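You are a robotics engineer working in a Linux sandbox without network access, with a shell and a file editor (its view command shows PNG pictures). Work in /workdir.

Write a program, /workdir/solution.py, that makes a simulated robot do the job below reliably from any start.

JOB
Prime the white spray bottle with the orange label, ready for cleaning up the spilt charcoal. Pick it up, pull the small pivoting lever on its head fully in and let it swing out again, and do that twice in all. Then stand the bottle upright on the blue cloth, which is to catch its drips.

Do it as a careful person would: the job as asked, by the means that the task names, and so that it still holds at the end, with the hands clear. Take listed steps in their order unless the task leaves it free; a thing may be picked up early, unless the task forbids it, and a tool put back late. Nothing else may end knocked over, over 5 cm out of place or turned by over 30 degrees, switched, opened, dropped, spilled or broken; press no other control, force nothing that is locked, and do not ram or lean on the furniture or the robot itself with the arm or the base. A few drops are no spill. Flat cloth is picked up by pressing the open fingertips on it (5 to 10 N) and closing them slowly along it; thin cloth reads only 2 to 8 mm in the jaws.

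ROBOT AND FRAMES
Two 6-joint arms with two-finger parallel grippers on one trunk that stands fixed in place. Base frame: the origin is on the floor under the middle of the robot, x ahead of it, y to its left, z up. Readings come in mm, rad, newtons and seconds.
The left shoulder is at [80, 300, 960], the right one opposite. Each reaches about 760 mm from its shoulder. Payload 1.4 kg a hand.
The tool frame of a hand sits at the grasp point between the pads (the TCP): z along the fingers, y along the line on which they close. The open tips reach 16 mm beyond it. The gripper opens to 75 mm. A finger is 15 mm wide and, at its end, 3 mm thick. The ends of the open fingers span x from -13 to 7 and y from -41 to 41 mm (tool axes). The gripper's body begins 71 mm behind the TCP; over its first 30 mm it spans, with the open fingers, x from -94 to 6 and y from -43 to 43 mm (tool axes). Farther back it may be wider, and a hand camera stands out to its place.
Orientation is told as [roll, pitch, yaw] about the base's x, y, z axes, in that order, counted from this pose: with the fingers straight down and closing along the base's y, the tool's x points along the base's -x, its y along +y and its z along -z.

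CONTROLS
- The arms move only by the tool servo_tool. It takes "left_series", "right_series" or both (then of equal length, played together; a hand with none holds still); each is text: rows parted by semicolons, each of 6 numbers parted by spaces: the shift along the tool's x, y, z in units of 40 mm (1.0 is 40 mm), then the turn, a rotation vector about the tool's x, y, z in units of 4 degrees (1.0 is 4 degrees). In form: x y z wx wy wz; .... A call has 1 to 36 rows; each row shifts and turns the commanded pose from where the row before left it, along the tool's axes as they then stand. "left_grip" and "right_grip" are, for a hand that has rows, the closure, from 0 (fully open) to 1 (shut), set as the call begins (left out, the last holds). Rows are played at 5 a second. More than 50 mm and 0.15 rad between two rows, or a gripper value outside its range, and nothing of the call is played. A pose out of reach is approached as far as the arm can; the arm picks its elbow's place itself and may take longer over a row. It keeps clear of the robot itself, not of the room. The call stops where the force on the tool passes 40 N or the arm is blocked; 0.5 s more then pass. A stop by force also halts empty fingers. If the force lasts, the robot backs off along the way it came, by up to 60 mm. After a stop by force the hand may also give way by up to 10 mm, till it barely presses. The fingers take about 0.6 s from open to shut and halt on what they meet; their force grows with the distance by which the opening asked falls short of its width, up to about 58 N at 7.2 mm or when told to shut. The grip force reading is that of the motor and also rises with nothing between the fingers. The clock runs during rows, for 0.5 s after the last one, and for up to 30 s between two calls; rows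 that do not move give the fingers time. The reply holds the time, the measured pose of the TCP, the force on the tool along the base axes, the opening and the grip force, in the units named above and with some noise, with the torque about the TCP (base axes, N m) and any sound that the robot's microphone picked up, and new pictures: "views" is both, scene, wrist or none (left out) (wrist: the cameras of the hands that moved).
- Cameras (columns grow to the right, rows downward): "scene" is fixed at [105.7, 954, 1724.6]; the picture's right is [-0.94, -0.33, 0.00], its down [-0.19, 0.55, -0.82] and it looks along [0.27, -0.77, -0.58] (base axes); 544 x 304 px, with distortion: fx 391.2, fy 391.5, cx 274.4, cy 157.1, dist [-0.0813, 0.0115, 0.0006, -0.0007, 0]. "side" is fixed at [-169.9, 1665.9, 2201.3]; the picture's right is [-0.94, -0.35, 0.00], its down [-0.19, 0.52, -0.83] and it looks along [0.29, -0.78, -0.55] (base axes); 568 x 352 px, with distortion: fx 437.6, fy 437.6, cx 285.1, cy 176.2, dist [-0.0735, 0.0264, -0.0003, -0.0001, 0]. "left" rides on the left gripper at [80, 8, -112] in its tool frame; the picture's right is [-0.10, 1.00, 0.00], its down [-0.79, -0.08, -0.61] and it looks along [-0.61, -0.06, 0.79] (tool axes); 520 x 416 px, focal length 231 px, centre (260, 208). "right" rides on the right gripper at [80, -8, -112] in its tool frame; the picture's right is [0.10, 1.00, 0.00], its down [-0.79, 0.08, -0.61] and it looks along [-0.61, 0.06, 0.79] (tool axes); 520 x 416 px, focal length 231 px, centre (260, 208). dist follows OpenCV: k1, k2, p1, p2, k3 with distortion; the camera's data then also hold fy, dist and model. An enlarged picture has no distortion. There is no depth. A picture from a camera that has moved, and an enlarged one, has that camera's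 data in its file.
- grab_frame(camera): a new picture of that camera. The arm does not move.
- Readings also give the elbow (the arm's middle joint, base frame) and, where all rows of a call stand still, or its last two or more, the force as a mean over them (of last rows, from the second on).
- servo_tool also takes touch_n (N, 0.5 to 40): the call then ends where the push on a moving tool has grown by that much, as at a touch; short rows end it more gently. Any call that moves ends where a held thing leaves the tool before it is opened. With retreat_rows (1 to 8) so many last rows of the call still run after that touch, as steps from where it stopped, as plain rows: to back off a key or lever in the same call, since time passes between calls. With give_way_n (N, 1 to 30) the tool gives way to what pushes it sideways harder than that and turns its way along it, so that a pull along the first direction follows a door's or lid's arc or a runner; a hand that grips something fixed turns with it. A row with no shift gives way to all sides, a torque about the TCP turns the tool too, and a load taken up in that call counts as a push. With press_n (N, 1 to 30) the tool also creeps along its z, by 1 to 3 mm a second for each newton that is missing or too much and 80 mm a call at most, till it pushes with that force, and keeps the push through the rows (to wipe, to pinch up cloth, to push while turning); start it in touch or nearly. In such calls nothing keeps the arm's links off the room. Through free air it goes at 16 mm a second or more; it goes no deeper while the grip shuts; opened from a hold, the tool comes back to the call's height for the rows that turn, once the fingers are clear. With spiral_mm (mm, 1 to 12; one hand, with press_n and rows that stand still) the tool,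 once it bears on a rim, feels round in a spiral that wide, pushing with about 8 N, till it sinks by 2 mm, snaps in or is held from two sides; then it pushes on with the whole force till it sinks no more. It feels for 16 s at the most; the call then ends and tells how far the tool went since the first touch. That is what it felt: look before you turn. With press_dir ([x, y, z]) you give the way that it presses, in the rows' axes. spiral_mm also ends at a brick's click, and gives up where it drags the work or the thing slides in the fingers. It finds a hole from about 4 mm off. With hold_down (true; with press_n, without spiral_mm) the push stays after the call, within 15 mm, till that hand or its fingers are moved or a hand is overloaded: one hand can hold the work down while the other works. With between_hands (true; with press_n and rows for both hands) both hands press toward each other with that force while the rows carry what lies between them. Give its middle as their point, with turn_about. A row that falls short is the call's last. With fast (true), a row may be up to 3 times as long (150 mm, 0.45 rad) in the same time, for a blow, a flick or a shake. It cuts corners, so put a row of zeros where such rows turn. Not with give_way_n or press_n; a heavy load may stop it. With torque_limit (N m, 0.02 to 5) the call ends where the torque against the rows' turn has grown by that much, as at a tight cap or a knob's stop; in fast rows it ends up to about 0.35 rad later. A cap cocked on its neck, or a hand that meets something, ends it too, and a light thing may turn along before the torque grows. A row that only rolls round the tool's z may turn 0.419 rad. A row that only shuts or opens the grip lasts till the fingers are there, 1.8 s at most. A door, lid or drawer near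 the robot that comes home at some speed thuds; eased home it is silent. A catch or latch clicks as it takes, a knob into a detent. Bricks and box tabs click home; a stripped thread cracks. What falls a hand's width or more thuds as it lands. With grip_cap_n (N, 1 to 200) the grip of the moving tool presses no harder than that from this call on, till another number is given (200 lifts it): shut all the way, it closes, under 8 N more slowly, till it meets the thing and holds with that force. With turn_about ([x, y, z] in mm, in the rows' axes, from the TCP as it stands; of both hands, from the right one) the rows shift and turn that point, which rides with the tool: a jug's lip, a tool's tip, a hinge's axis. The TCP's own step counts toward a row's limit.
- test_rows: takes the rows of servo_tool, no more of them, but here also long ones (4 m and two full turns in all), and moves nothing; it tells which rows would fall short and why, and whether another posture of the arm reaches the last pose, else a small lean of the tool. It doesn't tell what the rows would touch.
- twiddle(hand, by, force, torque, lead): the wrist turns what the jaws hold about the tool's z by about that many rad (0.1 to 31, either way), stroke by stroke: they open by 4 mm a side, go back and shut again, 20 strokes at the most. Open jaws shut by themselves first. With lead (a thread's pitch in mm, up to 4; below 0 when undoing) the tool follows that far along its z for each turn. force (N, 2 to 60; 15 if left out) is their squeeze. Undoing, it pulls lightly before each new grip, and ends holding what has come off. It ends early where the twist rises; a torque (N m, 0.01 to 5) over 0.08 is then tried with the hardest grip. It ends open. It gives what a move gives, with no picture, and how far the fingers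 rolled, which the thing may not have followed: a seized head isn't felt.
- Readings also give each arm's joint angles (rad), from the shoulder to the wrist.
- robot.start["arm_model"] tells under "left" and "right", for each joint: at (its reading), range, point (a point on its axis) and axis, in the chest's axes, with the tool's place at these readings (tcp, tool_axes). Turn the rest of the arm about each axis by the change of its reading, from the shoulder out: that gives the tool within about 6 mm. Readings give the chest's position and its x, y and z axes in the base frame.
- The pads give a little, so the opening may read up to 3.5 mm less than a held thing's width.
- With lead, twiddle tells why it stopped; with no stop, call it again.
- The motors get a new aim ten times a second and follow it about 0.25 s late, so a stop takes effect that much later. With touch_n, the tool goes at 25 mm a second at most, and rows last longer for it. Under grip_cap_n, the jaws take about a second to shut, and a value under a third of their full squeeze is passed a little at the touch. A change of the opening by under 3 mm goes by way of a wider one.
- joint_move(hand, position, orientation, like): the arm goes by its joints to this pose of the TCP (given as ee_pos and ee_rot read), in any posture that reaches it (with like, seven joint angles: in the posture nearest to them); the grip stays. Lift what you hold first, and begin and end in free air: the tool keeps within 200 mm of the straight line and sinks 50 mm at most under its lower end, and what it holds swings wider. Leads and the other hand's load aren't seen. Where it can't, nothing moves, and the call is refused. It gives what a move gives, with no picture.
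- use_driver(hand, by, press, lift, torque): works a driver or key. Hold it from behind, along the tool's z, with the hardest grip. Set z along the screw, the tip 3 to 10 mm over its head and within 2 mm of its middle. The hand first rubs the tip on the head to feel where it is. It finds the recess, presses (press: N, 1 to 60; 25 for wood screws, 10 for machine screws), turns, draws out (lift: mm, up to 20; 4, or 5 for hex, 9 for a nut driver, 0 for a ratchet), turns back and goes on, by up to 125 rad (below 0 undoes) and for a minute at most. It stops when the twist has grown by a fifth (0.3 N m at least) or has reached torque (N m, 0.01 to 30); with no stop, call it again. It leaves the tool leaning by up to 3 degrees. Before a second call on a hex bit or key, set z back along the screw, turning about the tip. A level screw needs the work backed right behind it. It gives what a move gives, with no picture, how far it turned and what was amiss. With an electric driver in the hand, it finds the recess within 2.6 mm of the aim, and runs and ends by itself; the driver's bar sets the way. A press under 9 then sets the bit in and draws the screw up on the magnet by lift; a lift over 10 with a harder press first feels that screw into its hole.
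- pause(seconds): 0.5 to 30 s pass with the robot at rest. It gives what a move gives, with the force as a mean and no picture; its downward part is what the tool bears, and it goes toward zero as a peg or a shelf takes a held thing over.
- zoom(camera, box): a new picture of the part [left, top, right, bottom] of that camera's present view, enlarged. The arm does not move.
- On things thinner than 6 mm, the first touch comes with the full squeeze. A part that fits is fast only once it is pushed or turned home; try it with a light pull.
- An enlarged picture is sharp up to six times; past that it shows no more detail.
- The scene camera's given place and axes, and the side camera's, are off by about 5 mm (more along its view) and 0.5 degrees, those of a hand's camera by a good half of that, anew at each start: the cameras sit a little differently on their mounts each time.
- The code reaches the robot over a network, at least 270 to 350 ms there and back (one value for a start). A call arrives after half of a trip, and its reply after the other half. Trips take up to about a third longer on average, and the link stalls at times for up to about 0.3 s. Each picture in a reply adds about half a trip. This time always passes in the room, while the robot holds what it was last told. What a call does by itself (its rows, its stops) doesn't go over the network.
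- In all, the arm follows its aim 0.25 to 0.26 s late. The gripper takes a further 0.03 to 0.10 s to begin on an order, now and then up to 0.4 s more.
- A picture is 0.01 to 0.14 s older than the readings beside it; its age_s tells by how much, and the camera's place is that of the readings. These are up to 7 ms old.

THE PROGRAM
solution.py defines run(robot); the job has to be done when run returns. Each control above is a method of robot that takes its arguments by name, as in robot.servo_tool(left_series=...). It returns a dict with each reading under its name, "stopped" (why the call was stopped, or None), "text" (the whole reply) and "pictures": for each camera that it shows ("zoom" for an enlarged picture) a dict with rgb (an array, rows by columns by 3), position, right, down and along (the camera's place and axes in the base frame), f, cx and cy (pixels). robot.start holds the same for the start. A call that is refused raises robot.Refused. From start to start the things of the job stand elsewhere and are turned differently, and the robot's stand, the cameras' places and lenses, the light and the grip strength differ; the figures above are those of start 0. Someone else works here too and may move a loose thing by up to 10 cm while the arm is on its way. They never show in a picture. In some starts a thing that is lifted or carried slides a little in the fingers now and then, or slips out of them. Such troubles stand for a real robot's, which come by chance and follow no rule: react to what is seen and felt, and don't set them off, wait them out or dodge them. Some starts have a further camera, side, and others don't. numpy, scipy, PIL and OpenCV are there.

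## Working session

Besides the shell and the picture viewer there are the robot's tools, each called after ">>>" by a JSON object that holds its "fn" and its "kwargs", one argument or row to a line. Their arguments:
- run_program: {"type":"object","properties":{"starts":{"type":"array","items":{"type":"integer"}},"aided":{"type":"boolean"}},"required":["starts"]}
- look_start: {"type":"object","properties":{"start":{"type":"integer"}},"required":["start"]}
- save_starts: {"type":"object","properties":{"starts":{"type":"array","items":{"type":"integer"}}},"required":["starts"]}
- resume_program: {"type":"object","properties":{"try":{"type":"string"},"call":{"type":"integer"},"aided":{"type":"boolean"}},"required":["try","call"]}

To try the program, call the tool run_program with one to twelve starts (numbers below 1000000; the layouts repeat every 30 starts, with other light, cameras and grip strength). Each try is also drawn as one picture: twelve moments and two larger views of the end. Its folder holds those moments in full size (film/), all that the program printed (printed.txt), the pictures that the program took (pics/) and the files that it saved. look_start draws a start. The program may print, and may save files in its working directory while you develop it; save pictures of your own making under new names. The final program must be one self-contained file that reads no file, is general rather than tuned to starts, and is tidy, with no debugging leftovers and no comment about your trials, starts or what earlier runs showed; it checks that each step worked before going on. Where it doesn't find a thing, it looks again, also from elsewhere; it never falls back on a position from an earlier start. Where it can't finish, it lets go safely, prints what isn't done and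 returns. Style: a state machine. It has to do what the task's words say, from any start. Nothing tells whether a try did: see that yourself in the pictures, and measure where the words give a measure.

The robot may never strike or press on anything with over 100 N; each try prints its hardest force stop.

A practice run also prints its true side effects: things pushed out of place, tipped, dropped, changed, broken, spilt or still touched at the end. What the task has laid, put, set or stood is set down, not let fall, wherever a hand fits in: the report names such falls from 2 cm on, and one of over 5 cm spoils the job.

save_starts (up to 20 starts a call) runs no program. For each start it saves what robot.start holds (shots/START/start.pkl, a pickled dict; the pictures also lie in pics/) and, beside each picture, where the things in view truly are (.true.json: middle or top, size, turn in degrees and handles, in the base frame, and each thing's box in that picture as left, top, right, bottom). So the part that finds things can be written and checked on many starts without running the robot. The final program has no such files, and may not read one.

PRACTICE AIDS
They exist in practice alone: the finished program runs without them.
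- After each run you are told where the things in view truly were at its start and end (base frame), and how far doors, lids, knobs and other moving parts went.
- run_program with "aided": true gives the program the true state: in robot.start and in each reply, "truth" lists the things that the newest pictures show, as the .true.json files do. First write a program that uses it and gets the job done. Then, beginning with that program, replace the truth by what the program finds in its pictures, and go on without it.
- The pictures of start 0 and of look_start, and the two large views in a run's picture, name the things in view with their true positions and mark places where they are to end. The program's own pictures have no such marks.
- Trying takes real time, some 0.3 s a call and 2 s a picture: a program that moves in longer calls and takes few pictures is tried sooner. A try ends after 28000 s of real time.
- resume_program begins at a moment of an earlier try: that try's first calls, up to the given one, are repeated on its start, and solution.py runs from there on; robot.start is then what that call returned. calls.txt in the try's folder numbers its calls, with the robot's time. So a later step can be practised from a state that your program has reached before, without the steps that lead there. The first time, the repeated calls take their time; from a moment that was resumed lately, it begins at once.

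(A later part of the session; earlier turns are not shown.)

```bash
cd /workdir && cat src/a_head.py src/b_kin.py src/d_plan.py
```

```text
"""Prime the spray bottle and stand it on the cloth.

One hand lifts the bottle by its head. The other comes from the side and pinches lever and collar
together, twice. Then the bottle is stood on the cloth, by the other hand if the first cannot reach.
Lengths are in mm and angles in rad; a pose is a 4 x 4 matrix in the base frame. The bottle's own
frame lies in the middle of its foot, with x along the nozzle and z up.
"""
import math
from collections import namedtuple
from enum import Enum, auto
from itertools import product

import cv2
import numpy as np
from numpy.linalg import inv, norm
from scipy.spatial.transform import Rotation

DEG = math.pi / 180
UP = np.array([0.0, 0.0, 1.0])
COUNTER = 910.0


# ---------------------------------------------------------------- poses

def rot(vector):
    return Rotation.from_rotvec(vector).as_matrix()


def rotvec(matrix):
    return Rotation.from_matrix(matrix).as_rotvec()


def rx(a):
    c, s = math.cos(a), math.sin(a)
    return np.array([[1, 0, 0], [0, c, -s], [0, s, c]])


def ry(a):
    c, s = math.cos(a), math.sin(a)
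    return np.array([[c, 0, s], [0, 1, 0], [-s, 0, c]])


def rz(a):
    c, s = math.cos(a), math.sin(a)
    return np.array([[c, -s, 0], [s, c, 0], [0, 0, 1]])


def frame(place=(0, 0, 0), axes=np.eye(3)):
    pose = np.eye(4)
    pose[:3, :3], pose[:3, 3] = axes, place
    return pose


def apply(pose, points):
    return np.asarray(points) @ pose[:3, :3].T + pose[:3, 3]


def blend(a, b, share):
    turn = rotvec(a[:3, :3].T @ b[:3, :3])
    return frame(a[:3, 3] + share * (b[:3, 3] - a[:3, 3]), a[:3, :3] @ rot(share * turn))


def apart(a, b):
    """Distance and angle between two poses."""
    cosine = (np.sum(a[:3, :3] * b[:3, :3]) - 1) / 2
    return norm(a[:3, 3] - b[:3, 3]), math.acos(min(1.0, max(-1.0, cosine)))


def heading(vector):
    return math.atan2(vector[1], vector[0])


def wrap(angle):
    return (angle + math.pi) % (2 * math.pi) - math.pi


FINGERS_DOWN = np.diag([-1.0, 1.0, -1.0])


def pointing(yaw, dip):
    """Tool axes with the fingers heading along yaw, dipping below level, the camera underneath."""
    return rz(yaw) @ ry(dip - math.pi / 2) @ FINGERS_DOWN


# ---------------------------------------------------------------- arm geometry

SIDES = {'left': 1, 'right': -1}
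UPPER_ARM, FOREARM, WRIST_LINK, FOREARM_BEND = 264.0, 252.3, 74.3, 0.2401
WRIST_TO_TCP = np.array([43.9, 0, 165.7])
LIMITS = np.array([[-2.583, 3.019], [-1.536, 2.059], [FOREARM_BEND + 0.25, 3.054],
                   [-1.536, 1.536], [0.035, 3.107], [-2.059, 2.059]])
# How far each joint yields to the full bottle, in rad for each mm of lever.
YIELD = np.array([0, 0.098, 0.08, 0.72, 0.72, 0.72]) / 1000
# How far each joint trails its command for friction, at the least.
FRICTION = np.array([0.15, 0.45, 0.4, 0.3, 0.2, 0.2]) * DEG
# Balls (x, y, z, radius in tool axes) round the open fingers, the gripper, its camera and the wrist.
HAND_BALLS = np.array([[-4, 36, 0, 18], [-4, -36, 0, 18], [-22, 46, -30, 30], [-22, -46, -30, 30],
                       [-62, 44, -62, 36], [-62, -44, -62, 36], [-20, 44, -66, 32], [-20, -44, -66, 32],
                       [-44, 0, -112, 56], [-44, 0, -166, 46], [-105, 0, -166, 46],
                       [40, 0, -135, 24], [95, 0, -128, 26]], float)


def mount(side):
    return np.array([60.0, 300.0 * side, 960.0])


def forward(side, q):
    """The tool's pose, and the places of shoulder, elbow and the two wrist joints."""
    plane, pitch = rz(-side * q[0]), q[1] + q[2] + q[3]
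    angles = np.array([math.pi / 2, q[1], q[1] + q[2] - FOREARM_BEND, pitch])
    links = np.array([20, UPPER_ARM, FOREARM, WRIST_LINK])[:, None] * (
        np.outer(np.sin(angles), plane[:, 0]) + np.outer(np.cos(angles), UP))
    joints = mount(side) + np.cumsum(links, 0)
    axes = plane @ ry(pitch) @ rx(-side * (q[4] - math.pi / 2)) @ rz(-side * q[5])
    return frame(joints[3] + axes @ WRIST_TO_TCP, axes), joints


def inverse(side, pose):
    """The joint angles for a tool pose; the arm is left straight where it is too short."""
    wrist = pose[:3, 3] - pose[:3, :3] @ WRIST_TO_TCP - mount(side)
    swing = heading(wrist)
    axes = rz(-swing) @ pose[:3, :3]
    pitch = (math.atan2(axes[0, 2], axes[2, 2]) + 1.2) % (2 * math.pi) - 1.2
    out = math.hypot(wrist[0], wrist[1]) - 20 - WRIST_LINK * math.sin(pitch)
    up = wrist[2] - WRIST_LINK * math.cos(pitch)
    cosine = (out ** 2 + up ** 2 - UPPER_ARM ** 2 - FOREARM ** 2) / (2 * UPPER_ARM * FOREARM)
    elbow = math.acos(min(1.0, max(-1.0, cosine)))
    shoulder = math.atan2(out, up) - math.atan2(FOREARM * math.sin(elbow), UPPER_ARM + FOREARM * math.cos(elbow))
    elbow += FOREARM_BEND
    return np.array([-side * swing, shoulder, elbow, pitch - shoulder - elbow,
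                     math.pi / 2 + side * math.asin(min(1.0, max(-1.0, axes[1, 2]))),
                     -side * math.atan2(axes[1, 0], axes[1, 1])])


def margin(q):
    """How far the joints are from their nearest limit."""
    return min((q - LIMITS[:, 0]).min(), (LIMITS[:, 1] - q).min())


def sag(side, q):
    """How far the joints yield to the bottle hanging at the TCP, and the angle by which that tips the tool."""
    pose, joints = forward(side, q)
    across = rz(-side * q[0])[:, 1]
    wrist = np.cross(joints[3] - joints[2], across) / WRIST_LINK
    axes = np.array([UP, across, across, across, side * wrist, -side * pose[:3, 2]])
    bend = -YIELD * np.cross(axes, pose[:3, 3] - joints[[0, 0, 1, 2, 3, 3]])[:, 2]
    return bend, norm(bend @ axes)


def balls(side, q):
    """Balls (x, y, z, radius) round the whole arm."""
    pose, joints = forward(side, q)
    share = np.array([0, 0.25, 0.5, 0.75])[:, None]
    links = np.vstack([a + share * (b - a) for a, b in zip(joints[:2], joints[1:3])] + [joints[2]])
    return np.vstack([np.c_[links, np.full(len(links), 44)], np.c_[apply(pose, HAND_BALLS[:, :3]), HAND_BALLS[:, 3]]])


def gap(these, those):
    """The least distance between two sets of balls."""
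    return (norm(these[:, None, :3] - those[:, :3], axis=2) - these[:, 3:] - those[:, 3]).min()


# ---------------------------------------------------------------- planning

# An arm counts as blocked if a call ends with the tool far off its command. So the bottle is held at
# rest only where the arm sags little; on the way it may be more.
EASY_SAG, MOST_SAG = 11.5 * DEG, 13 * DEG
CARRY_HEIGHT = 45.0
PUMP_HEIGHT = 72.0
STANDOFF = 120.0
MAST_BALLS = np.array([[-40 + 18 * k, 0, 950 + 100 * k, 75] for k in range(8)], float)


def home(side):
    return frame((320, 310 * side, 1150), pointing(0, 10 * DEG))


def aside(side):
    return frame((250, 470 * side, 1150), pointing(35 * DEG * side, 10 * DEG))


def backed(pose, distance):
    """The tool's pose drawn back along its fingers."""
    return pose @ frame((0, 0, -distance))


def raised(pose, height):
    return frame(height * UP) @ pose


def at_height(pose, z):
    return raised(pose, z - pose[2, 3])


class Grip(namedtuple('Grip', 'from_nozzle skew dip', defaults=(0.0, 6 * DEG))):
    """The head between the fingers, which lie along it but for skew. Closing them turns the bottle into line."""

    @property
    def pose(self):
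        """The tool's pose in the bottle's frame."""
        pivot, tcp = (14, 2) if self.from_nozzle else (-5, 5)
        return frame((pivot, 0, 251), rz(self.skew)) @ frame((tcp - pivot, 0, 0), pointing(math.pi * self.from_nozzle, self.dip))

    @property
    def in_hand(self):
        """The bottle's pose in the tool's frame once the fingers are shut."""
        return inv(self._replace(skew=0.0).pose)


# The plain grips with what each costs. Fingers that slope up reach farther, but leave the other hand less room.
GRIPS = {Grip(False): 0, Grip(True): 0, Grip(False, dip=-4 * DEG): 30}


def lever_grip(face):
    """The tool's pose in the bottle's frame for pinching lever and collar, coming at this face (1 or -1).

    The fingers slope up, so that their broad backs pass under the head and under the other hand.
    """
    return frame((16.5, 3 * face, 204), pointing(-face * math.pi / 2, -23 * DEG))


def ease(side, poses):
    """The least joint margin over these tool poses."""
    return min(margin(inverse(side, pose)) for pose in poses)


def can_bear(side, pose, least_margin=0.12):
    q = inverse(side, pose)
    return margin(q) > least_margin and margin(q - sag(side, q)[0]) > least_margin - 0.06


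def can_carry(side, start, end):
    return all(can_bear(side, blend(start, end, share), 0.07) for share in np.linspace(0.125, 1, 8))


def turned_about(pose, place, yaw):
    """The pose moved level to this place (x, y) and turned about the vertical to this yaw."""
    return frame((*place, pose[2, 3]), rz(yaw - heading(pose[:, 2])) @ pose[:3, :3])


def carry_options(hand, places, yaws=np.arange(-100, 101, 10) * DEG):
    return [turned_about(hand, place, yaw) for place, yaw in product(places, yaws)]


def grid(low, high, step):
    return [np.array(place) for place in product(*(np.arange(a, b + 1, step) for a, b in zip(low, high)))]


def effort(start, end):
    distance, angle = apart(start, end)
    return distance + 100 * angle


def plan_placing(side, hand, in_hand, cloth, from_here=True):
    """The carrying pose over the cloth, as near its middle as the arm can bear the bottle."""
    places = [place for place in grid(cloth.middle - 60, cloth.middle + 60, 12) if norm(place - cloth.middle) < 56]
    options = carry_options(hand, places)
    options.sort(key=lambda pose: 8 * norm(pose[:2, 3] - cloth.middle) + 100 * apart(hand, pose)[1])
    for pose in options:
        low = raised(pose, -CARRY_HEIGHT)
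        if (can_bear(side, pose) and cloth.room(pose @ in_hand) > 25 and ease(side, (low, backed(low, STANDOFF))) > 0.08
                and (not from_here or can_carry(side, hand, pose))):
            return pose
    return None


def plan_grips(side, bottle):
    """The grips (cost, grip) that this arm can take on the standing bottle, best one with little skew and reach to spare."""
    options = []
    for (plain, cost), skew in product(GRIPS.items(), range(-40, 41, 5)):
        grip = plain._replace(skew=skew * DEG)
        hand = bottle @ grip.pose
        slack = ease(side, (hand, backed(hand, STANDOFF), raised(hand, 8)))
        if slack > 0.08:
            stretch = max(0.0, LIMITS[2, 0] + 0.45 - inverse(side, hand)[2])
            options.append((cost + abs(skew) + 100 * max(0.0, 0.3 - slack) + 200 * stretch, grip))
    return sorted(options)


def plan_pick(bottle, cloth, pumped):
    """The hand and grip with which to take the standing bottle, best one that can also set it on the cloth."""
    options = []
    for name, side in SIDES.items():
        for cost, grip in plan_grips(side, bottle)[:1]:
            hand = raised(bottle @ inv(grip.in_hand), CARRY_HEIGHT)
            places = plan_placing(side, hand, grip.in_hand, cloth, from_here=False) is not None
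            options.append((cost + (0 if places else 150 if pumped else 20), name, grip))
    return min(options)[1:] if options else None


def plan_lift_off(side, hand):
    """The pose to which to raise the bottle: straight up, or drawn in and turned as the arm's reach requires."""
    inward = (mount(side) - hand[:3, 3])[:2]
    places = [hand[:2, 3] + distance * inward / norm(inward) for distance in range(0, 81, 10)]
    options = carry_options(raised(hand, CARRY_HEIGHT), places, heading(hand[:, 2]) + np.arange(-30, 31, 5) * DEG)
    options.sort(key=lambda pose: effort(hand, pose))
    return next((pose for pose in options if can_bear(side, pose, 0.1)), None)


def clear_counter(cloth):
    """Places on the counter, between the bottle's side of it and the cloth's middle."""
    return grid((cloth.near_edge + 5, cloth.middle[1] - 260), (cloth.middle[0] + 40, cloth.middle[1]), 20)


def brink(pose, cloth):
    """A cost for having the bottle near the counter's front edge or the sink."""
    return 4 * max(0.0, cloth.near_edge + 60 - pose[0, 3]) + 2 * max(0.0, -80 - pose[1, 3])


def lever_line(bottle, face, distance):
    """The pinching hand's pose at this distance on its level way in."""
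    return bottle @ frame((0, face * distance, 0)) @ lever_grip(face)


def plan_holding(side, hand, in_hand, cloth, to_pump):
    """A pose on the way to the cloth at which to hold the bottle, and the face at which the other hand can pump."""
    options = []
    for pose in carry_options(raised(hand, to_pump * (PUMP_HEIGHT - CARRY_HEIGHT)), clear_counter(cloth)):
        if can_bear(side, pose, 0.15) and (droop := sag(side, inverse(side, pose))[1]) < MOST_SAG:
            way = (effort(hand, pose) + norm(pose[:2, 3] - cloth.middle) + brink(pose, cloth)
                   + 10000 * max(0.0, droop - EASY_SAG))
            for face in (1, -1):
                slack = ease(-side, [lever_line(pose @ in_hand, face, distance) for distance in (0, STANDOFF)])
                if slack > 0.08 or not to_pump:
                    options.append((way + to_pump * 1500 * max(0.0, 0.3 - slack), face, pose))
    options.sort(key=lambda option: option[0])
    for _, face, pose in options:
        links = balls(side, inverse(side, pose))[:-len(HAND_BALLS)]
        other = balls(-side, inverse(-side, lever_line(pose @ in_hand, face, 0)))
        if (gap(links, other) > 20 or not to_pump) and can_carry(side, hand, pose):
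            return pose, face
    return None


def plan_handover(side, hand, in_hand, cloth):
    """A carrying pose from which to set the bottle down where the other hand can take it."""
    options = []
    for pose in carry_options(hand, clear_counter(cloth)):
        low = raised(pose, -CARRY_HEIGHT)
        bottle = low @ in_hand
        astride = cloth.room(bottle) < 15 and cloth.overlap(bottle) > -15
        if not astride and can_bear(side, pose) and ease(side, (low, backed(low, STANDOFF))) > 0.08:
            for from_nozzle in (False, True):
                other = bottle @ Grip(from_nozzle).pose
                slack = ease(-side, (other, backed(other, STANDOFF), raised(other, CARRY_HEIGHT)))
                if slack > 0.15:
                    options.append((effort(hand, pose) + brink(pose, cloth) + 1500 * max(0.0, 0.4 - slack), pose))
    options.sort(key=lambda option: option[0])
    return next((pose for _, pose in options if can_carry(side, hand, pose)), None)


def clearance(side, q, obstacles):
    """How far the arm stays from these balls, the counter, the things at its back and the cupboard over it."""
    own = balls(side, q)
    x, z, radius = own[:, 0], own[:, 2], own[:, 3]
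    over_counter = np.maximum(z - COUNTER, 300 - x) - radius
    over_things = np.maximum(z - COUNTER - 100, 680 - x) - radius
    under_cupboard = np.maximum(COUNTER + 500 - z, 600 - x) - radius
    return min(gap(own, obstacles), over_counter.min(), over_things.min(), under_cupboard.min())


def plan_first_stop(side, target, obstacles):
    """The pose on the way in from which to take the first look: as far out as the arm has room for."""
    for more in (60, 40, 20):
        q = inverse(side, target(STANDOFF + more))
        if margin(q) > 0.08 and clearance(side, q, obstacles) > 15:
            return target(STANDOFF + more)
    return target(STANDOFF)


def plan_route(side, start, end, obstacles):
    """Joint angles at the corners of a free way from start to end."""
    needed = min(25.0, clearance(side, start, obstacles) - 3, clearance(side, end, obstacles) - 3)

    def free(a, b):
        steps = int(np.abs(b - a).max() / 0.05) + 2
        return all(clearance(side, q, obstacles) > needed for q in np.linspace(a, b, steps)[1:])

    if free(start, end):
        return [start, end]
    rest = inverse(side, home(side))
    draws = np.random.default_rng(0).normal(0, 0.4, (300, 6))
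    corners = [rest] + [q for q in np.vstack([(start + end) / 2 + draws[:150], rest + draws[150:]]) if margin(q) > 0.1]
    corners.sort(key=lambda q: norm(q - start) + norm(q - end))
    corners = [q for q in corners if clearance(side, q, obstacles) > needed]
    first = [q for q in corners if free(start, q)]
    for q in first:
        if free(q, end):
            return [start, q, end]
    last = [q for q in corners if free(end, q)]
    return next(([start, a, b, end] for a, b in product(first[:15], last[:15]) if free(a, b)), None)
```

```bash
cd /workdir && cat src/f_job.py
```

```text
# ---------------------------------------------------------------- the job

STROKES = 2
MOST_ROUNDS = 12
GOOD_SUPPORT = 0.45
HEAD_OPENING = (17, 29)
LEVER_IN_OPENING = (37, 57)
PUSHED = 12.0


class State(Enum):
    READY = auto()
    SURVEY = auto()
    PICK = auto()
    LIFT = auto()
    PUMP = auto()
    DELIVER = auto()
    RECOVER = auto()
    END = auto()


class Job:
    def __init__(self, robot):
        self.rig = Rig(robot)
        self.cameras = [name for name in ('scene', 'side') if name in robot.start['pictures']]
        self.bottle = self.cloth = None
        self.holder = self.in_hand = self.rest_height = self.pinch_face = None
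        self.near_bottle = set()
        self.strokes = self.rounds = 0
        self.stood_on_cloth = self.done = False

    def run(self):
        state, failed_recoveries = State.READY, 0
        while state is not State.END:
            try:
                state = getattr(self, state.name.lower())()
            except (Setback, self.rig.robot.Refused) as setback:
                print(f'{state.name}: {setback}')
                failed_recoveries = failed_recoveries + 1 if state is State.RECOVER else 0
                state = State.RECOVER if failed_recoveries < 4 else State.END
        if self.strokes < STROKES:
            print(f'Not done: the lever was pulled {self.strokes} of {STROKES} times.')
        print('Done: the bottle is primed and stands on the cloth.' if self.done
              else 'Not done: the bottle was not stood on the cloth.')

    # ------------------------------------------------------------ states

    def ready(self):
        """Bring both hands up from beside the counter, to where they hide little of it."""
        pictures = [Picture(self.rig.readings['pictures'][camera]) for camera in self.cameras]
        seen = max((search(picture, STANDING) for picture in pictures), key=lambda seen: seen.support)
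        self.bottle = seen.pose if seen.support > GOOD_SUPPORT else None
        for arm in self.rig.arms.values():
            pose = arm.pose
            arm.line(frame((-20, 30 * arm.side, max(0.0, 1030 - pose[2, 3]))) @ pose, 30)
            arm.travel(home(arm.side), self.obstacles(arm))
        return State.SURVEY

    def survey(self):
        """Find bottle and cloth, and decide what is left to do."""
        self.rounds += 1
        if self.rounds > MOST_ROUNDS:
            return State.END
        if not (self.look_from_afar() or self.look_with_hands()):
            raise Setback('the bottle or the cloth was not found')
        if not is_upright(self.bottle):
            raise Setback('the bottle is lying')
        self.done = self.stood_on_cloth and self.cloth.room(self.bottle) > 10
        self.stood_on_cloth = False
        return State.END if self.done else State.PICK

    def pick(self):
        """Close the fingers on the bottle's head."""
        plan = plan_pick(self.bottle, self.cloth, self.strokes == STROKES)
        if plan is None:
            raise Setback('the bottle is out of reach')
        arm, grip = self.rig.arms[plan[0]], plan[1]
        self.make_room(self.other(arm), balls(arm.side, inverse(arm.side, self.bottle @ grip.pose)))
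        self.draw_near(arm, lambda distance: backed(self.bottle @ grip.pose, distance))
        grips = [other for _, other in plan_grips(arm.side, self.bottle) if other.from_nozzle == grip.from_nozzle]
        grip = grips[0] if grips else grip
        self.steer_in(arm, lambda distance: backed(self.bottle @ grip.pose, distance))
        arm.set_opening(0)
        if not HEAD_OPENING[0] < arm.opening < HEAD_OPENING[1]:
            raise Setback(f'the fingers closed to {arm.opening:.0f} mm, which is not the head')
        self.holder, self.in_hand = arm, grip.in_hand
        arm.goal = arm.pose
        self.rest_height = arm.goal[2, 3]
        return State.LIFT

    def lift(self):
        """Take up the weight, raise the bottle and hold it where the other hand can work the lever."""
        arm, to_pump = self.holder, self.strokes < STROKES
        up = plan_lift_off(arm.side, arm.goal)
        plan = None if up is None else plan_holding(arm.side, up, self.in_hand, self.cloth, to_pump)
        if plan is None:
            raise Setback('there is no place to hold the bottle')
        pose, self.pinch_face = plan
        arm.bear((arm.goal, 1.0, 10), (up, 1.0, 7), (pose, 1.0, 12))
        self.check_hold()
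        if arm.pose[2, 3] < self.rest_height + CARRY_HEIGHT / 2:
            raise Setback('the bottle did not come off the counter')
        return State.PUMP if to_pump else State.DELIVER

    def pump(self):
        """Pinch lever and collar together and let go, until that has been done twice."""
        arm, face = self.other(self.holder), self.pinch_face
        self.draw_near(arm, lambda distance: lever_line(self.bottle, face, distance))
        self.steer_in(arm, lambda distance: lever_line(self.bottle, face, distance))
        while self.strokes < STROKES:
            try:
                arm.set_opening(0)
            finally:
                closed = arm.opening
                self.strokes += LEVER_IN_OPENING[0] < closed < LEVER_IN_OPENING[1]
            arm.set_opening(75)
            self.check_grip()
            if not LEVER_IN_OPENING[0] < closed < LEVER_IN_OPENING[1]:
                raise Setback(f'the fingers closed to {closed:.0f} mm, which is not the lever pulled in')
            if not any(shows_lever_out(self.rig.picture(arm.name), self.bottle) for _ in range(3)):
                raise Setback('the lever was not seen to swing out again')
        self.back_off(arm)
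        self.send_home(arm)
        return State.DELIVER

    def deliver(self):
        """Stand the bottle on the cloth, or else where the other hand can take it there."""
        arm = self.holder
        self.check_hold()
        self.cloth = find_cloth([self.rig.picture(camera) for camera in self.cameras]) or self.cloth
        hand = at_height(arm.goal, self.rest_height + CARRY_HEIGHT)
        over_cloth = plan_placing(arm.side, hand, self.in_hand, self.cloth)
        pose = over_cloth if over_cloth is not None else plan_handover(arm.side, hand, self.in_hand, self.cloth)
        if pose is None:
            raise Setback('the cloth is out of reach')
        self.set_down(pose)
        self.release()
        self.stood_on_cloth = over_cloth is not None
        self.back_off(arm)
        self.send_home(arm)
        return State.SURVEY

    def recover(self):
        """Get both hands free and clear of the bottle, leaving it standing if it is still held."""
        holder = self.holder
        holding = holder is not None and holder.opening > HEAD_OPENING[0]
        for arm in [arm for arm in self.near_bottle if arm is not holder]:
            arm.set_opening(75)
            if holder is not None and not (holding and holder.load):
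                # The bottle has come down, perhaps with its head on these fingers: they follow it first.
                arm.line(raised(arm.pose, -PUMP_HEIGHT), 8)
            self.back_off(arm)
        if holder is not None:
            if holding:
                self.set_down(holder.goal)
            self.release()
            self.back_off(holder)
        for arm in self.rig.arms.values():
            self.send_home(arm)
        return State.SURVEY

    # ------------------------------------------------------------ looking

    def look_from_afar(self):
        """Find bottle and cloth with the fixed cameras."""
        views = {camera: self.rig.picture(camera) for camera in self.cameras}
        self.cloth = find_cloth(views.values()) or self.cloth
        for stances in (STANDING, LYING):
            rough = [(search(view, stances), camera) for camera, view in views.items()]
            for seen, camera in sorted(rough, key=lambda found: -found[0].support):
                if seen.support > 0.25:
                    picture = self.rig.close_up(camera, views[camera], apply(seen.pose, (0, 0, 135)), 180)
                    seen = search(picture, stances)
                    if seen.support > 0.6:
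                        self.bottle = seen.pose
                        return self.cloth is not None
        self.bottle = None
        return False

    def look_with_hands(self):
        """Look for what is missing with the hands' cameras, from several sides."""
        for name, yaw in product(('right', 'left'), (-35, 0, 35)):
            arm = self.rig.arms[name]
            arm.travel(frame((310, 290 * arm.side, 1130), pointing((yaw - 20 * arm.side) * DEG, 45 * DEG)),
                       self.obstacles(arm))
            picture = self.rig.picture(name)
            self.cloth = self.cloth or find_cloth([picture])
            if self.bottle is None:
                seen = search(picture, STANDING + LYING)
                self.bottle = seen.pose if seen.support > 0.55 else None
            if self.bottle is not None and self.cloth is not None:
                return True
        return False

    def sight(self, arm, window, doubt, yaws=(0,), trust=1.0):
        """Correct the bottle's pose by this hand's camera. Tells how far its collar was from where it was thought."""
        seen = track(self.rig.picture(arm.name), self.bottle, window, doubt, yaws)
        shift = norm(apply(seen.pose, COLLAR_PLACE) - apply(self.bottle, COLLAR_PLACE))
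        if seen.support < 0.3 or shift > 1.25 * window:
            raise Setback(f'the {arm.name} camera does not show the bottle where it was')
        self.bottle = blend(self.bottle, seen.pose, trust)
        return shift

    def check_grip(self):
        if self.holder is not None and self.holder.opening < HEAD_OPENING[0]:
            raise Setback('the bottle slipped out of the fingers')

    def check_hold(self):
        """See how the bottle sits in the fingers now."""
        arm = self.holder
        self.check_grip()
        self.bottle = arm.pose @ self.in_hand
        self.sight(arm, 20, (6, 6, 6, 0.03, 0.03, 0.03))
        self.in_hand = inv(arm.pose) @ self.bottle
        if inv(self.in_hand)[2, 3] > 266:
            raise Setback('the bottle has slid to the end of the grip')

    # ------------------------------------------------------------ moving

    def other(self, arm):
        return next(other for other in self.rig.arms.values() if other is not arm)

    def obstacles(self, arm):
        other = self.other(arm)
        found = [MAST_BALLS, balls(other.side, other.joints)]
        if self.bottle is not None:
            found.append(np.c_[apply(self.bottle, BOTTLE_BALLS[:, :3]), BOTTLE_BALLS[:, 3]])
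        return np.vstack(found)

    def send(self, arm, pose):
        if effort(arm.pose, pose) > 40:
            arm.travel(pose, self.obstacles(arm))
            self.check_grip()

    def send_home(self, arm):
        self.send(arm, home(arm.side))

    def make_room(self, arm, needed):
        """Keep this arm well away from these balls."""
        crowded = gap(balls(arm.side, inverse(arm.side, home(arm.side))), needed) < 90
        self.send(arm, aside(arm.side) if crowded else home(arm.side))

    def draw_near(self, arm, target):
        """Go to the start of the hand's way in, which target gives by the distance left, and see where the bottle is."""
        obstacles = self.obstacles(arm)
        arm.travel(plan_first_stop(arm.side, target, obstacles), obstacles)
        self.sight(arm, 100, FIRST_DOUBT, (0, -0.3, 0.3))

    def steer_in(self, arm, target):
        """Bring the open hand along its way in by stages."""
        self.steer_to(arm, target, STANDOFF, 25)
        for _ in range(3):
            if all(self.steer_to(arm, target, *stage) for stage in ((65, 8), (35, 3.5), (0, 3))):
                return
        raise Setback(f'the {arm.name} hand did not get to the bottle')

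    def steer_to(self, arm, target, distance, tolerance):
        """Correct the hand by its camera until it stands at this stage. Tells whether it does."""
        for _ in range(4):
            self.check_grip()
            goal = target(distance)
            miss, angle = apart(arm.pose, goal)
            if miss < tolerance and angle < (1.5 + tolerance / 4) * DEG:
                return True
            if margin(inverse(arm.side, goal)) < -0.03:
                raise Setback(f'the {arm.name} hand does not reach the bottle from here')
            if distance < STANDOFF:
                self.near_bottle.add(arm)
            arm.line(goal)
            shift = self.sight(arm, 25, NEXT_DOUBT, trust=1.0 if distance else 0.6)
            if not distance and shift > PUSHED:
                return False
        return apart(arm.pose, target(distance))[0] < 2 * tolerance

    def set_down(self, above):
        """Carry the bottle to this pose, lower it and hand its weight back, until the arm pushes neither way."""
        arm = self.holder
        down = at_height(above, self.rest_height - 3)
        load = float(above[2, 3] > self.rest_height + 5)
        arm.bear((above, load, 12), (down, load, 6), (down, 0.0, 9))
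        for _ in range(3):
            if apart(arm.pose, arm.goal)[0] > 4:
                arm.bear((arm.pose, 0.0, 6))
        self.check_grip()
        self.bottle = arm.pose @ self.in_hand

    def release(self):
        arm = self.holder
        arm.set_opening(75)
        arm.anchor()
        self.holder = None

    def back_off(self, arm):
        """Draw the open hand back level, as far as the arm allows."""
        pose = arm.pose
        away = -rz(heading(pose[:, 2]))[:, 0]
        ways = [frame(distance * away) @ pose for distance in np.arange(STANDOFF, 0, -10)]
        arm.line(next((way for way in ways if ease(arm.side, [way]) > 0.03), ways[-1]))
        self.near_bottle.discard(arm)


def run(robot):
    Job(robot).run()
```

```bash
cd /workdir && cat src/e_arm.py; cat dev/t_reach3.py dev/t_plan.py dev/debug.py dev/x_moved.py dev/summ2.py dev/lib.py dev/sub.py
```

```text
# ---------------------------------------------------------------- moving the arms

MOST_ROWS = 36


class Setback(Exception):
    """A step did not work; the job goes on from a fresh look."""


class Rig:
    """The robot with its latest readings."""

    def __init__(self, robot):
        self.robot, self.readings = robot, robot.start
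        self.arms = {name: Arm(self, name) for name in SIDES}

    def servo(self, **arguments):
        self.readings = self.robot.servo_tool(**arguments)
        if self.readings['stopped']:
            for arm in self.arms.values():
                arm.note_stop()
            raise Setback(self.readings['stopped'])

    def picture(self, camera):
        picture = Picture(self.robot.grab_frame(camera=camera)['pictures'][camera])
        if camera in self.arms:
            picture.eye += self.arms[camera].pose[:3, :3] @ self.arms[camera].camera_offset
        return picture

    def close_up(self, camera, view, place, radius):
        """An enlarged picture of what lies within radius of this place, as far as it is in the view."""
        half = radius * view.focal[0] / view.depth(place)
        middle = view.project(place)
        box = np.r_[np.maximum(middle - half, 0), np.minimum(middle + half, view.size)]
        return Picture(self.robot.zoom(camera=camera, box=[int(v) for v in box])['pictures']['zoom'])


class Arm:
    """One arm. Its joints are soft, so its aim, the pose that it is told to take, lies beyond where it is to get.

    An empty hand's joints trail by their friction: leads holds how far, for each joint going down and going up.
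    A hand that holds the bottle at a goal also sags, by the share of the weight that it bears, its load.
    """

    def __init__(self, rig, name):
        self.rig, self.name, self.side = rig, name, SIDES[name]
        self.camera_offset = camera_offset(Picture(rig.readings['pictures'][name]), self.pose)
        self.aim, self.goal, self.load, self.leads = self.pose, None, 0.0, None
        self.anchor()

    @property
    def pose(self):
        roll, pitch, yaw = self.rig.readings[self.name + '_ee_rot']
        return frame(self.rig.readings[self.name + '_ee_pos'], rz(yaw) @ ry(pitch) @ rx(roll) @ FINGERS_DOWN)

    @property
    def joints(self):
        return inverse(self.side, self.pose)

    @property
    def opening(self):
        return self.rig.readings[self.name + '_opening']

    @property
    def lead(self):
        return inverse(self.side, self.aim) - self.joints

    def anchor(self):
        """Reckon the aim afresh from where the arm stands, bearing nothing."""
        self.aim = forward(self.side, self.joints + np.clip(self.lead, -FRICTION, FRICTION))[0]
        self.goal, self.load, self.leads = None, 0.0, np.array([-FRICTION, FRICTION])

    def note_stop(self):
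        """A stop sets the aim to where the tool stands. A hand with the bottle in it then sinks and tips from there."""
        goal, self.aim = self.goal, self.pose
        self.anchor()
        if goal is not None:
            bend, angle = sag(self.side, self.joints)
            tipped = math.acos(min(1.0, goal[2, :3] @ self.pose[2, :3]))
            self.aim = self.goal = forward(self.side, self.joints - min(1.0, tipped / angle) * bend)[0]

    def play(self, poses):
        """Aim at these poses in turn, one row for each."""
        steps = [inv(a) @ b for a, b in zip([self.aim] + poses, poses)]
        rows = [' '.join(f'{v:.5f}' for v in np.r_[step[:3, 3] / 40, rotvec(step[:3, :3]) / (4 * DEG)]) for step in steps]
        for first in range(0, len(rows), MOST_ROWS):
            self.rig.servo(**{self.name + '_series': '; '.join(rows[first:first + MOST_ROWS])})
            self.aim = poses[:first + MOST_ROWS][-1]

    def set_opening(self, opening):
        self.rig.servo(**{self.name + '_series': '; '.join(['0 0 0 0 0 0'] * 4), self.name + '_grip': 1 - opening / 75})

    def line(self, target, step=15.0):
        """Move the empty hand straight to the target, each joint led by as much as it last trailed going that way."""
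        wanted, lead = inverse(self.side, target), self.lead
        change = wanted - self.joints
        moving = np.flatnonzero(np.abs(change) > 0.1 * DEG)
        ways = (change[moving] > 0).astype(int)
        lead[moving] = self.leads[ways, moving]
        end = forward(self.side, wanted + lead)[0]
        distance, angle = apart(self.aim, end)
        count = int(max(distance / step, angle / 0.08)) + 1
        self.play([blend(self.aim, end, share) for share in np.linspace(0, 1, count + 1)[1:]])
        self.leads[ways, moving] = self.lead[moving]

    def travel(self, target, obstacles):
        """Move the empty hand to the target by its joints, round the obstacles."""
        self.anchor()
        route = plan_route(self.side, inverse(self.side, self.aim), inverse(self.side, target), obstacles)
        if route is None:
            raise Setback(f'no free way for the {self.name} arm')
        poses = []
        for start, end in zip(route, route[1:]):
            fine = [forward(self.side, q)[0] for q in np.linspace(start, end, 41)]
            distance, angle = np.max([apart(a, b) for a, b in zip(fine, fine[1:])], 0) * 40
            count = int(max(distance / 40, angle / 0.13, np.abs(end - start).max() / 0.13)) + 1
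            poses += [forward(self.side, q)[0] for q in np.linspace(start, end, count + 1)[1:]]
            poses.append(poses[-1])
        self.play(poses)
        self.anchor()

    def bear(self, *legs):
        """Move the holding hand in one call. Each leg is (goal, share of the weight borne there, mm a row)."""
        ends = [(self.goal, self.load)] + [leg[:2] for leg in legs]
        lengths = np.array([(effort(a, b) + 50 * abs(now - then)) / leg[2]
                            for (a, then), (b, now), leg in zip(ends, ends[1:], legs)])
        counts = (lengths * min(1.0, (MOST_ROWS - len(legs)) / max(lengths.sum(), 1.0))).astype(int) + 1
        poses = []
        for (a, then), (b, now), count in zip(ends, ends[1:], counts):
            for share in np.linspace(0, 1, count + 1)[1:]:
                q = inverse(self.side, blend(a, b, share))
                poses.append(forward(self.side, q - (then + share * (now - then)) * sag(self.side, q)[0])[0])
        self.play(poses)
        self.goal, self.load = ends[-1]

exec(open('/workdir/dev/t_plan.py').read().split("if __name__")[0])
from multiprocessing import Pool
from collections import Counter
def one(i):
    B,cl=lay(i); cloth=mk(cl); rng=np.random.default_rng(i); out=Counter()
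    for k in range(40):
        e=rng.normal(0,1,2)*8; Bc=frame(np.r_[e,0])@B@frame(axes=rz(rng.normal()*2*DEG))
        pk=plan_pick(Bc,cloth,False)
        if pk is None: out['nopick']+=1; continue
        name,g=pk; s=SIDES[name]
        c=apply(B,COLLAR_PLACE); B2=frame(c+rng.normal(0,1,3)*[14,14,12]+[4,0,2],rot(rng.normal(0,1,3)*3.5*DEG))@frame(-c)@B
        gs=[k for _,k in plan_grips(s,B2) if k.from_nozzle==g.from_nozzle]; g2=gs[0] if gs else g
        B2=frame(rng.normal(0,4,3))@B2; H=B2@g2.pose
        if min(margin(inverse(s,backed(H,k))) for k in (0,35,65,120))<-0.03: out['reach%d'%bool(gs)]+=1; continue
        up=plan_lift_off(s,H)
        if up is None: out['lift%d'%bool(gs)]+=1; continue
        if k<12 and plan_holding(s,up,g2.in_hand,cloth,True) is None: out['hold']+=1
    return i,dict(out)
for r in Pool(2).map(one,range(30)):
    if r[1]: print(*r)
exec(open('/workdir/dev/lib.py').read())
def mk(cl): return Cloth(np.array([cl+[a,b] for a in (-122,122) for b in (-122,122)],np.float32))
d=lambda T:'(%.0f,%.0f,%.0f)'%(T[0,3],T[1,3],heading(T[:,2])/DEG)
def sim(B,cl,verbose=True):
    cloth=mk(cl); pumped=False; o=[]
    for rnd in range(3):
        pk=plan_pick(B,cloth,pumped)
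        if not pk: return o+['NOPICK'],False
        name,g=pk; fn,skew=g[:2]; s=SIDES[name]; H=B@g.pose; ih=g.in_hand
        obs=np.vstack([np.c_[apply(B,BOTTLE_BALLS[:,:3]),BOTTLE_BALLS[:,3]],balls(-s,inverse(-s,home(-s))),MAST_BALLS])
        r=plan_route(s,inverse(s,home(s)),inverse(s,backed(H,STANDOFF)),obs)
        L=plan_lift_off(s,H)
        o+=[name[0],int(fn),round(skew/DEG),round(g.dip/DEG),'el%.2f'%(inverse(s,H)[2]-LIMITS[2,0]),'rt%s'%(len(r) if r else 'NONE'),'drag%.0f/%.0f'%(norm((L-H)[:2,3]),apart(L,H)[1]/DEG) if L is not None else 'NOLIFT']
        if L is None or r is None: return o,False
        H=L
        if True:
            pp=plan_holding(s,H,ih,cloth,not pumped)
            if not pp: return o+['NOPUMP'],False
            H,face=pp; b=H@ih
            obs=np.vstack([np.c_[apply(b,BOTTLE_BALLS[:,:3]),BOTTLE_BALLS[:,3]],balls(s,inverse(s,H)),MAST_BALLS])
            r=plan_route(-s,inverse(-s,home(-s)),inverse(-s,lever_line(b,face,STANDOFF)),obs)
            o+=['pump',d(H),'%.2f'%ease(-s,[lever_line(b,face,k) for k in (0,STANDOFF)]),'rt%s'%(len(r) if r else 'NONE')]
            if r is None and not pumped: return o,False
            pumped=True
        H=at_height(H,L[2,3]); P=plan_placing(s,H,ih,cloth)
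        if P is not None: return o+['place',d(P),'off%.0f'%norm(P[:2,3]-cl),'m%.2f'%margin(inverse(s,P))],True
        P=plan_handover(s,H,ih,cloth)
        if P is None: return o+['NOHAND'],False
        o+=['hand',d(P)]; B=raised(P,-CARRY_HEIGHT)@ih
    return o+['LOOP'],False
if __name__=='__main__':
  for i in range(30):
    B,cl=lay(i); t=time.time(); o,ok=sim(B,cl); print(i,cl.astype(int),*o,'%.1fs'%(time.time()-t))


# ---- development instrumentation
import pickle as _pk
_log=open('log.txt','w')
def L(*a): print(*a,file=_log,flush=True)
def _r(v,n=0): return ' '.join(('%%.%df'%n)%x for x in np.ravel(v))
def _pose(T): return '[%s yaw %.0f dip %.1f roll %.1f]'%(_r(T[:3,3]),heading(T[:,2])/DEG,-math.asin(T[2,2])/DEG,math.asin(T[2,1])/DEG)
def _bot(T): return '[%s yaw %.0f tilt %s]'%(_r(T[:3,3]),heading(T[:,0])/DEG,_r(T[:2,2]/DEG,1)) if T is not None else None
_n=[0]; _last=[0]; _sights=[]
def _truth(r):
    t={x['name']:x for x in r.get('truth',[])} if isinstance(r,dict) else {}
    if 'spray bottle' in t and _last[0]!=(k:=(t['spray bottle']['centre'],t.get('spray bottle trigger',{}).get('now'))):
        _last[0]=k; L('    TRUE',t['spray bottle']['centre'],t['spray bottle'].get('yaw'),t.get('spray bottle trigger',{}).get('now'))
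class _Spy:
    def __init__(s,r): s._r=r; s.start=r.start; s.Refused=r.Refused
    def __getattr__(s,k):
        def f(**a):
            r=getattr(s._r,k)(**a); _n[0]+=1
            if k=='servo_tool':
                h='left' if 'left_series' in a else 'right'; roll,pitch,yaw=r[h+'_ee_rot']
                L('  #%d %.0fs'%(_n[0],r['clock']),h[0],a[h+'_series'].count(';')+1,'rows',a.get(h+'_grip',''),_pose(frame(r[h+'_ee_pos'],rz(yaw)@ry(pitch)@rx(roll)@FINGERS_DOWN)),'open',r['left_opening'],r['right_opening'],'F',_r(r[h+'_wrist_force']),r[h+'_gripper_force'],r['stopped'] or '',[l for l in r['text'].split('\n') if 'sound' in l] or '')
            _truth(r); return r
        return f
def _wrap(cls,name,after=None,before=None):
    old=getattr(cls,name)
    def new(self,*a,**k):
        if before: before(self,*a,**k)
        try: out=old(self,*a,**k)
        except Setback as e:
            if before: L('  SETBACK',e)
            raise
        if after: after(self,out,*a,**k)
        return out
    setattr(cls,name,new)
for _s in State:
    if _s is not State.END: _wrap(Job,_s.name.lower(),before=lambda j,n=_s.name:L(n,'bottle',_bot(j.bottle),'cloth',None if j.cloth is None else _r(j.cloth.middle)))
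_track=track
def track(picture,guess,window,doubt,yaws=(0,)):
    s=_track(picture,guess,window,doubt,yaws); _sights.append((_n[0],guess,s.pose,s.support)); _pk.dump(_sights,open('sights.pkl','wb'))
    L('  #%d sight %.2f moved %s / %.1f'%(_n[0],s.support,_r(apply(s.pose,COLLAR_PLACE)-apply(guess,COLLAR_PLACE)),apart(s.pose,guess)[1]/DEG)); return s
_search=search
def search(picture,stances,**k):
    s=_search(picture,stances,**k); L('  #%d search %d %.2f'%(_n[0],len(stances),s.support),_bot(s.pose)); return s
_wrap(Rig,'__init__',after=lambda r,o,*a:L('offsets',[_r(x.camera_offset,1) for x in r.arms.values()]))
_wrap(Job,'look_from_afar',after=lambda j,o:L('  afar',o,_bot(j.bottle),'room %.0f'%j.cloth.room(j.bottle) if o else ''))
_wrap(Job,'sight',after=lambda j,o,arm,*a,**k:L('     tcp in bottle',_pose(inv(j.bottle)@arm.pose),'bottle',_bot(j.bottle)))
_wrap(Arm,'bear',after=lambda a,o,*x,**k:L('     err',_r(a.pose[:3,3]-a.goal[:3,3]),'%.1f'%(apart(a.pose,a.goal)[1]/DEG),'lead %.0f %.1f'%(apart(a.pose,a.aim)[0],apart(a.pose,a.aim)[1]/DEG),'model %.1f'%(a.load*sag(a.side,inverse(a.side,a.goal))[1]/DEG),'margin %.2f'%margin(a.joints)))
_play=Arm.play; _fr=[]
def _pl(a,poses):
    q0=a.joints; a0=a.aim; _play(a,poses); _fr.append((a.name,a.load,q0,a.joints,inverse(a.side,a0),inverse(a.side,a.aim),len(poses))); _pk.dump(_fr,open('friction.pkl','wb'))
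Arm.play=_pl
def run(robot):
    Job(_Spy(robot)).run()

_init=Job.__init__
def _i(j,robot):
    _init(j,robot); j.cameras=['scene']; j._moved=False
Job.__init__=_i
_afar=Job.look_from_afar
def _a(j):
    out=_afar(j)
    if out and not j._moved:
        j._moved=True; rng=np.random.default_rng(int(j.bottle[0,3]*100))
        for _ in range(20):
            a=rng.uniform(-1.2,1.2); d=rng.uniform(70,100)*np.array([np.cos(a),np.sin(a),0])
            if plan_pick(frame(d)@j.bottle,j.cloth,False): break
        j.bottle=frame(d)@j.bottle; L('  FAKE MOVE',_r(-d))
    return out
Job.look_from_afar=_a
import sys,glob,re,os
import numpy as np
for d in sorted(glob.glob('/workdir/runs/'+sys.argv[1]+'*'),key=lambda d:(d.split('/')[-1][:3],int(d.split('start')[-1]))):
    if not os.path.exists(d+'/log.txt'): continue
    L=open(d+'/log.txt').read().split('\n'); state=''; ev=[]; sup=[]; lead=[]; lift=[]; last=None; F=0; trig=[]; pin=[]; tcp=''; mv=[]
    for l in L:
        m=re.match(r'([A-Z_]+) bottle',l)
        if m: state=m.group(1); ev.append(state[:2].lower() if state not in('RECOVER',) else 'REC')
        m=re.search(r'sight ([\d.]+) moved (\S+) (\S+) (\S+) / ([\d.]+)',l)
        if m: sup.append(float(m.group(1))); mv.append(float(m.group(5)))
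        m=re.search(r'lead \d+ ([\d.]+)',l)
        if m: lead.append(float(m.group(1)))
        m=re.search(r'tcp in bottle \[(.*?)\]',l)
        if m: tcp=m.group(1)
        m=re.search(r'rows 1.0 .* open (\S+) (\S+)',l)
        if m: pin.append('%s(%s)'%(m.group(1) if ' l ' in l else m.group(2),' '.join(tcp.split()[:3])))
        m=re.search(r' F (\S+) (\S+) (\S+)',l)
        if m: F=max(F,np.linalg.norm([float(x) for x in m.groups()]))
        m=re.search(r'TRUE \[(.*?)\] (\S+) (\S+)',l)
        if m:
            p=np.array([float(x) for x in m.group(1).split(',')])
            if last is not None and state in('READY','SURVEY','PICK','RECOVER','PARK') and np.linalg.norm(p-last)>8: ev.append('MOVED%s'%(p-last).astype(int).tolist())
            if m.group(3) not in('None',) and float(m.group(3))>2: trig.append('%s@%d'%(m.group(3),p[2]-1045))
            last=p
        if 'SETBACK' in l: ev.append('<%s>'%l.replace('  SETBACK ','').replace('; the commanded pose is now the measured one','').replace('stopped in ','').replace('the held thing left the tool','slip')[:60])
    print(d.split('/')[-1],' '.join(ev)); print('     sup %s turn %.0f lead %.1f F %.0f trig %s'%(np.round(sorted(sup)[:2],2),max(mv+[0]),max(lead+[0]),F,trig),'grips',' '.join(pin))
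import json,glob,time,sys,os
exec(''.join(open('/workdir/src/'+f).read() for f in sorted(os.listdir('/workdir/src')) if f.endswith('.py')))
def load(f):
    f=f.replace('.png',''); d=json.load(open(f+'.json')); d['rgb']=cv2.imread(f+'.png')[...,::-1]; p=Picture(d); p.raw=d['rgb']; return p
def draw(pic,pose,z=2):
    im=cv2.resize(np.ascontiguousarray(pic.raw[...,::-1]),None,fx=z,fy=z,interpolation=cv2.INTER_CUBIC)
    if pose is not None:
        pts,n,s=visible_edges(pic,pose,2.0)
        for q,k in zip(pic.project(apply(pose,pts)),s): cv2.circle(im,tuple(np.round((q+.5)*z-.5).astype(int)),1,(255,255,0) if k else (0,200,0),-1)
    return im
def lay(i):
    th={}
    for f in glob.glob(f'/workdir/shots/{i%30}/pics/*.true.json'):
        for t in json.load(open(f))['things']: th.setdefault(t['name'],t)
    b=th['spray bottle']; n=np.radians(b['yaw']+180)
    return frame(np.r_[b['centre'][:2],910],rz(n))@frame([-2.5,0,0]),np.array(th['face cloth']['centre'][:2])
def sub(f,a,b):
    f='/workdir/src/'+f if '/' not in f else f
    s=open(f).read(); assert s.count(a)==1,(f,a,s.count(a)); open(f,'w').write(s.replace(a,b))
def between(f,a,b,new):
    f='/workdir/src/'+f; s=open(f).read(); i=s.index(a); j=s.index(b,i); open(f,'w').write(s[:i]+new+s[j:])
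```

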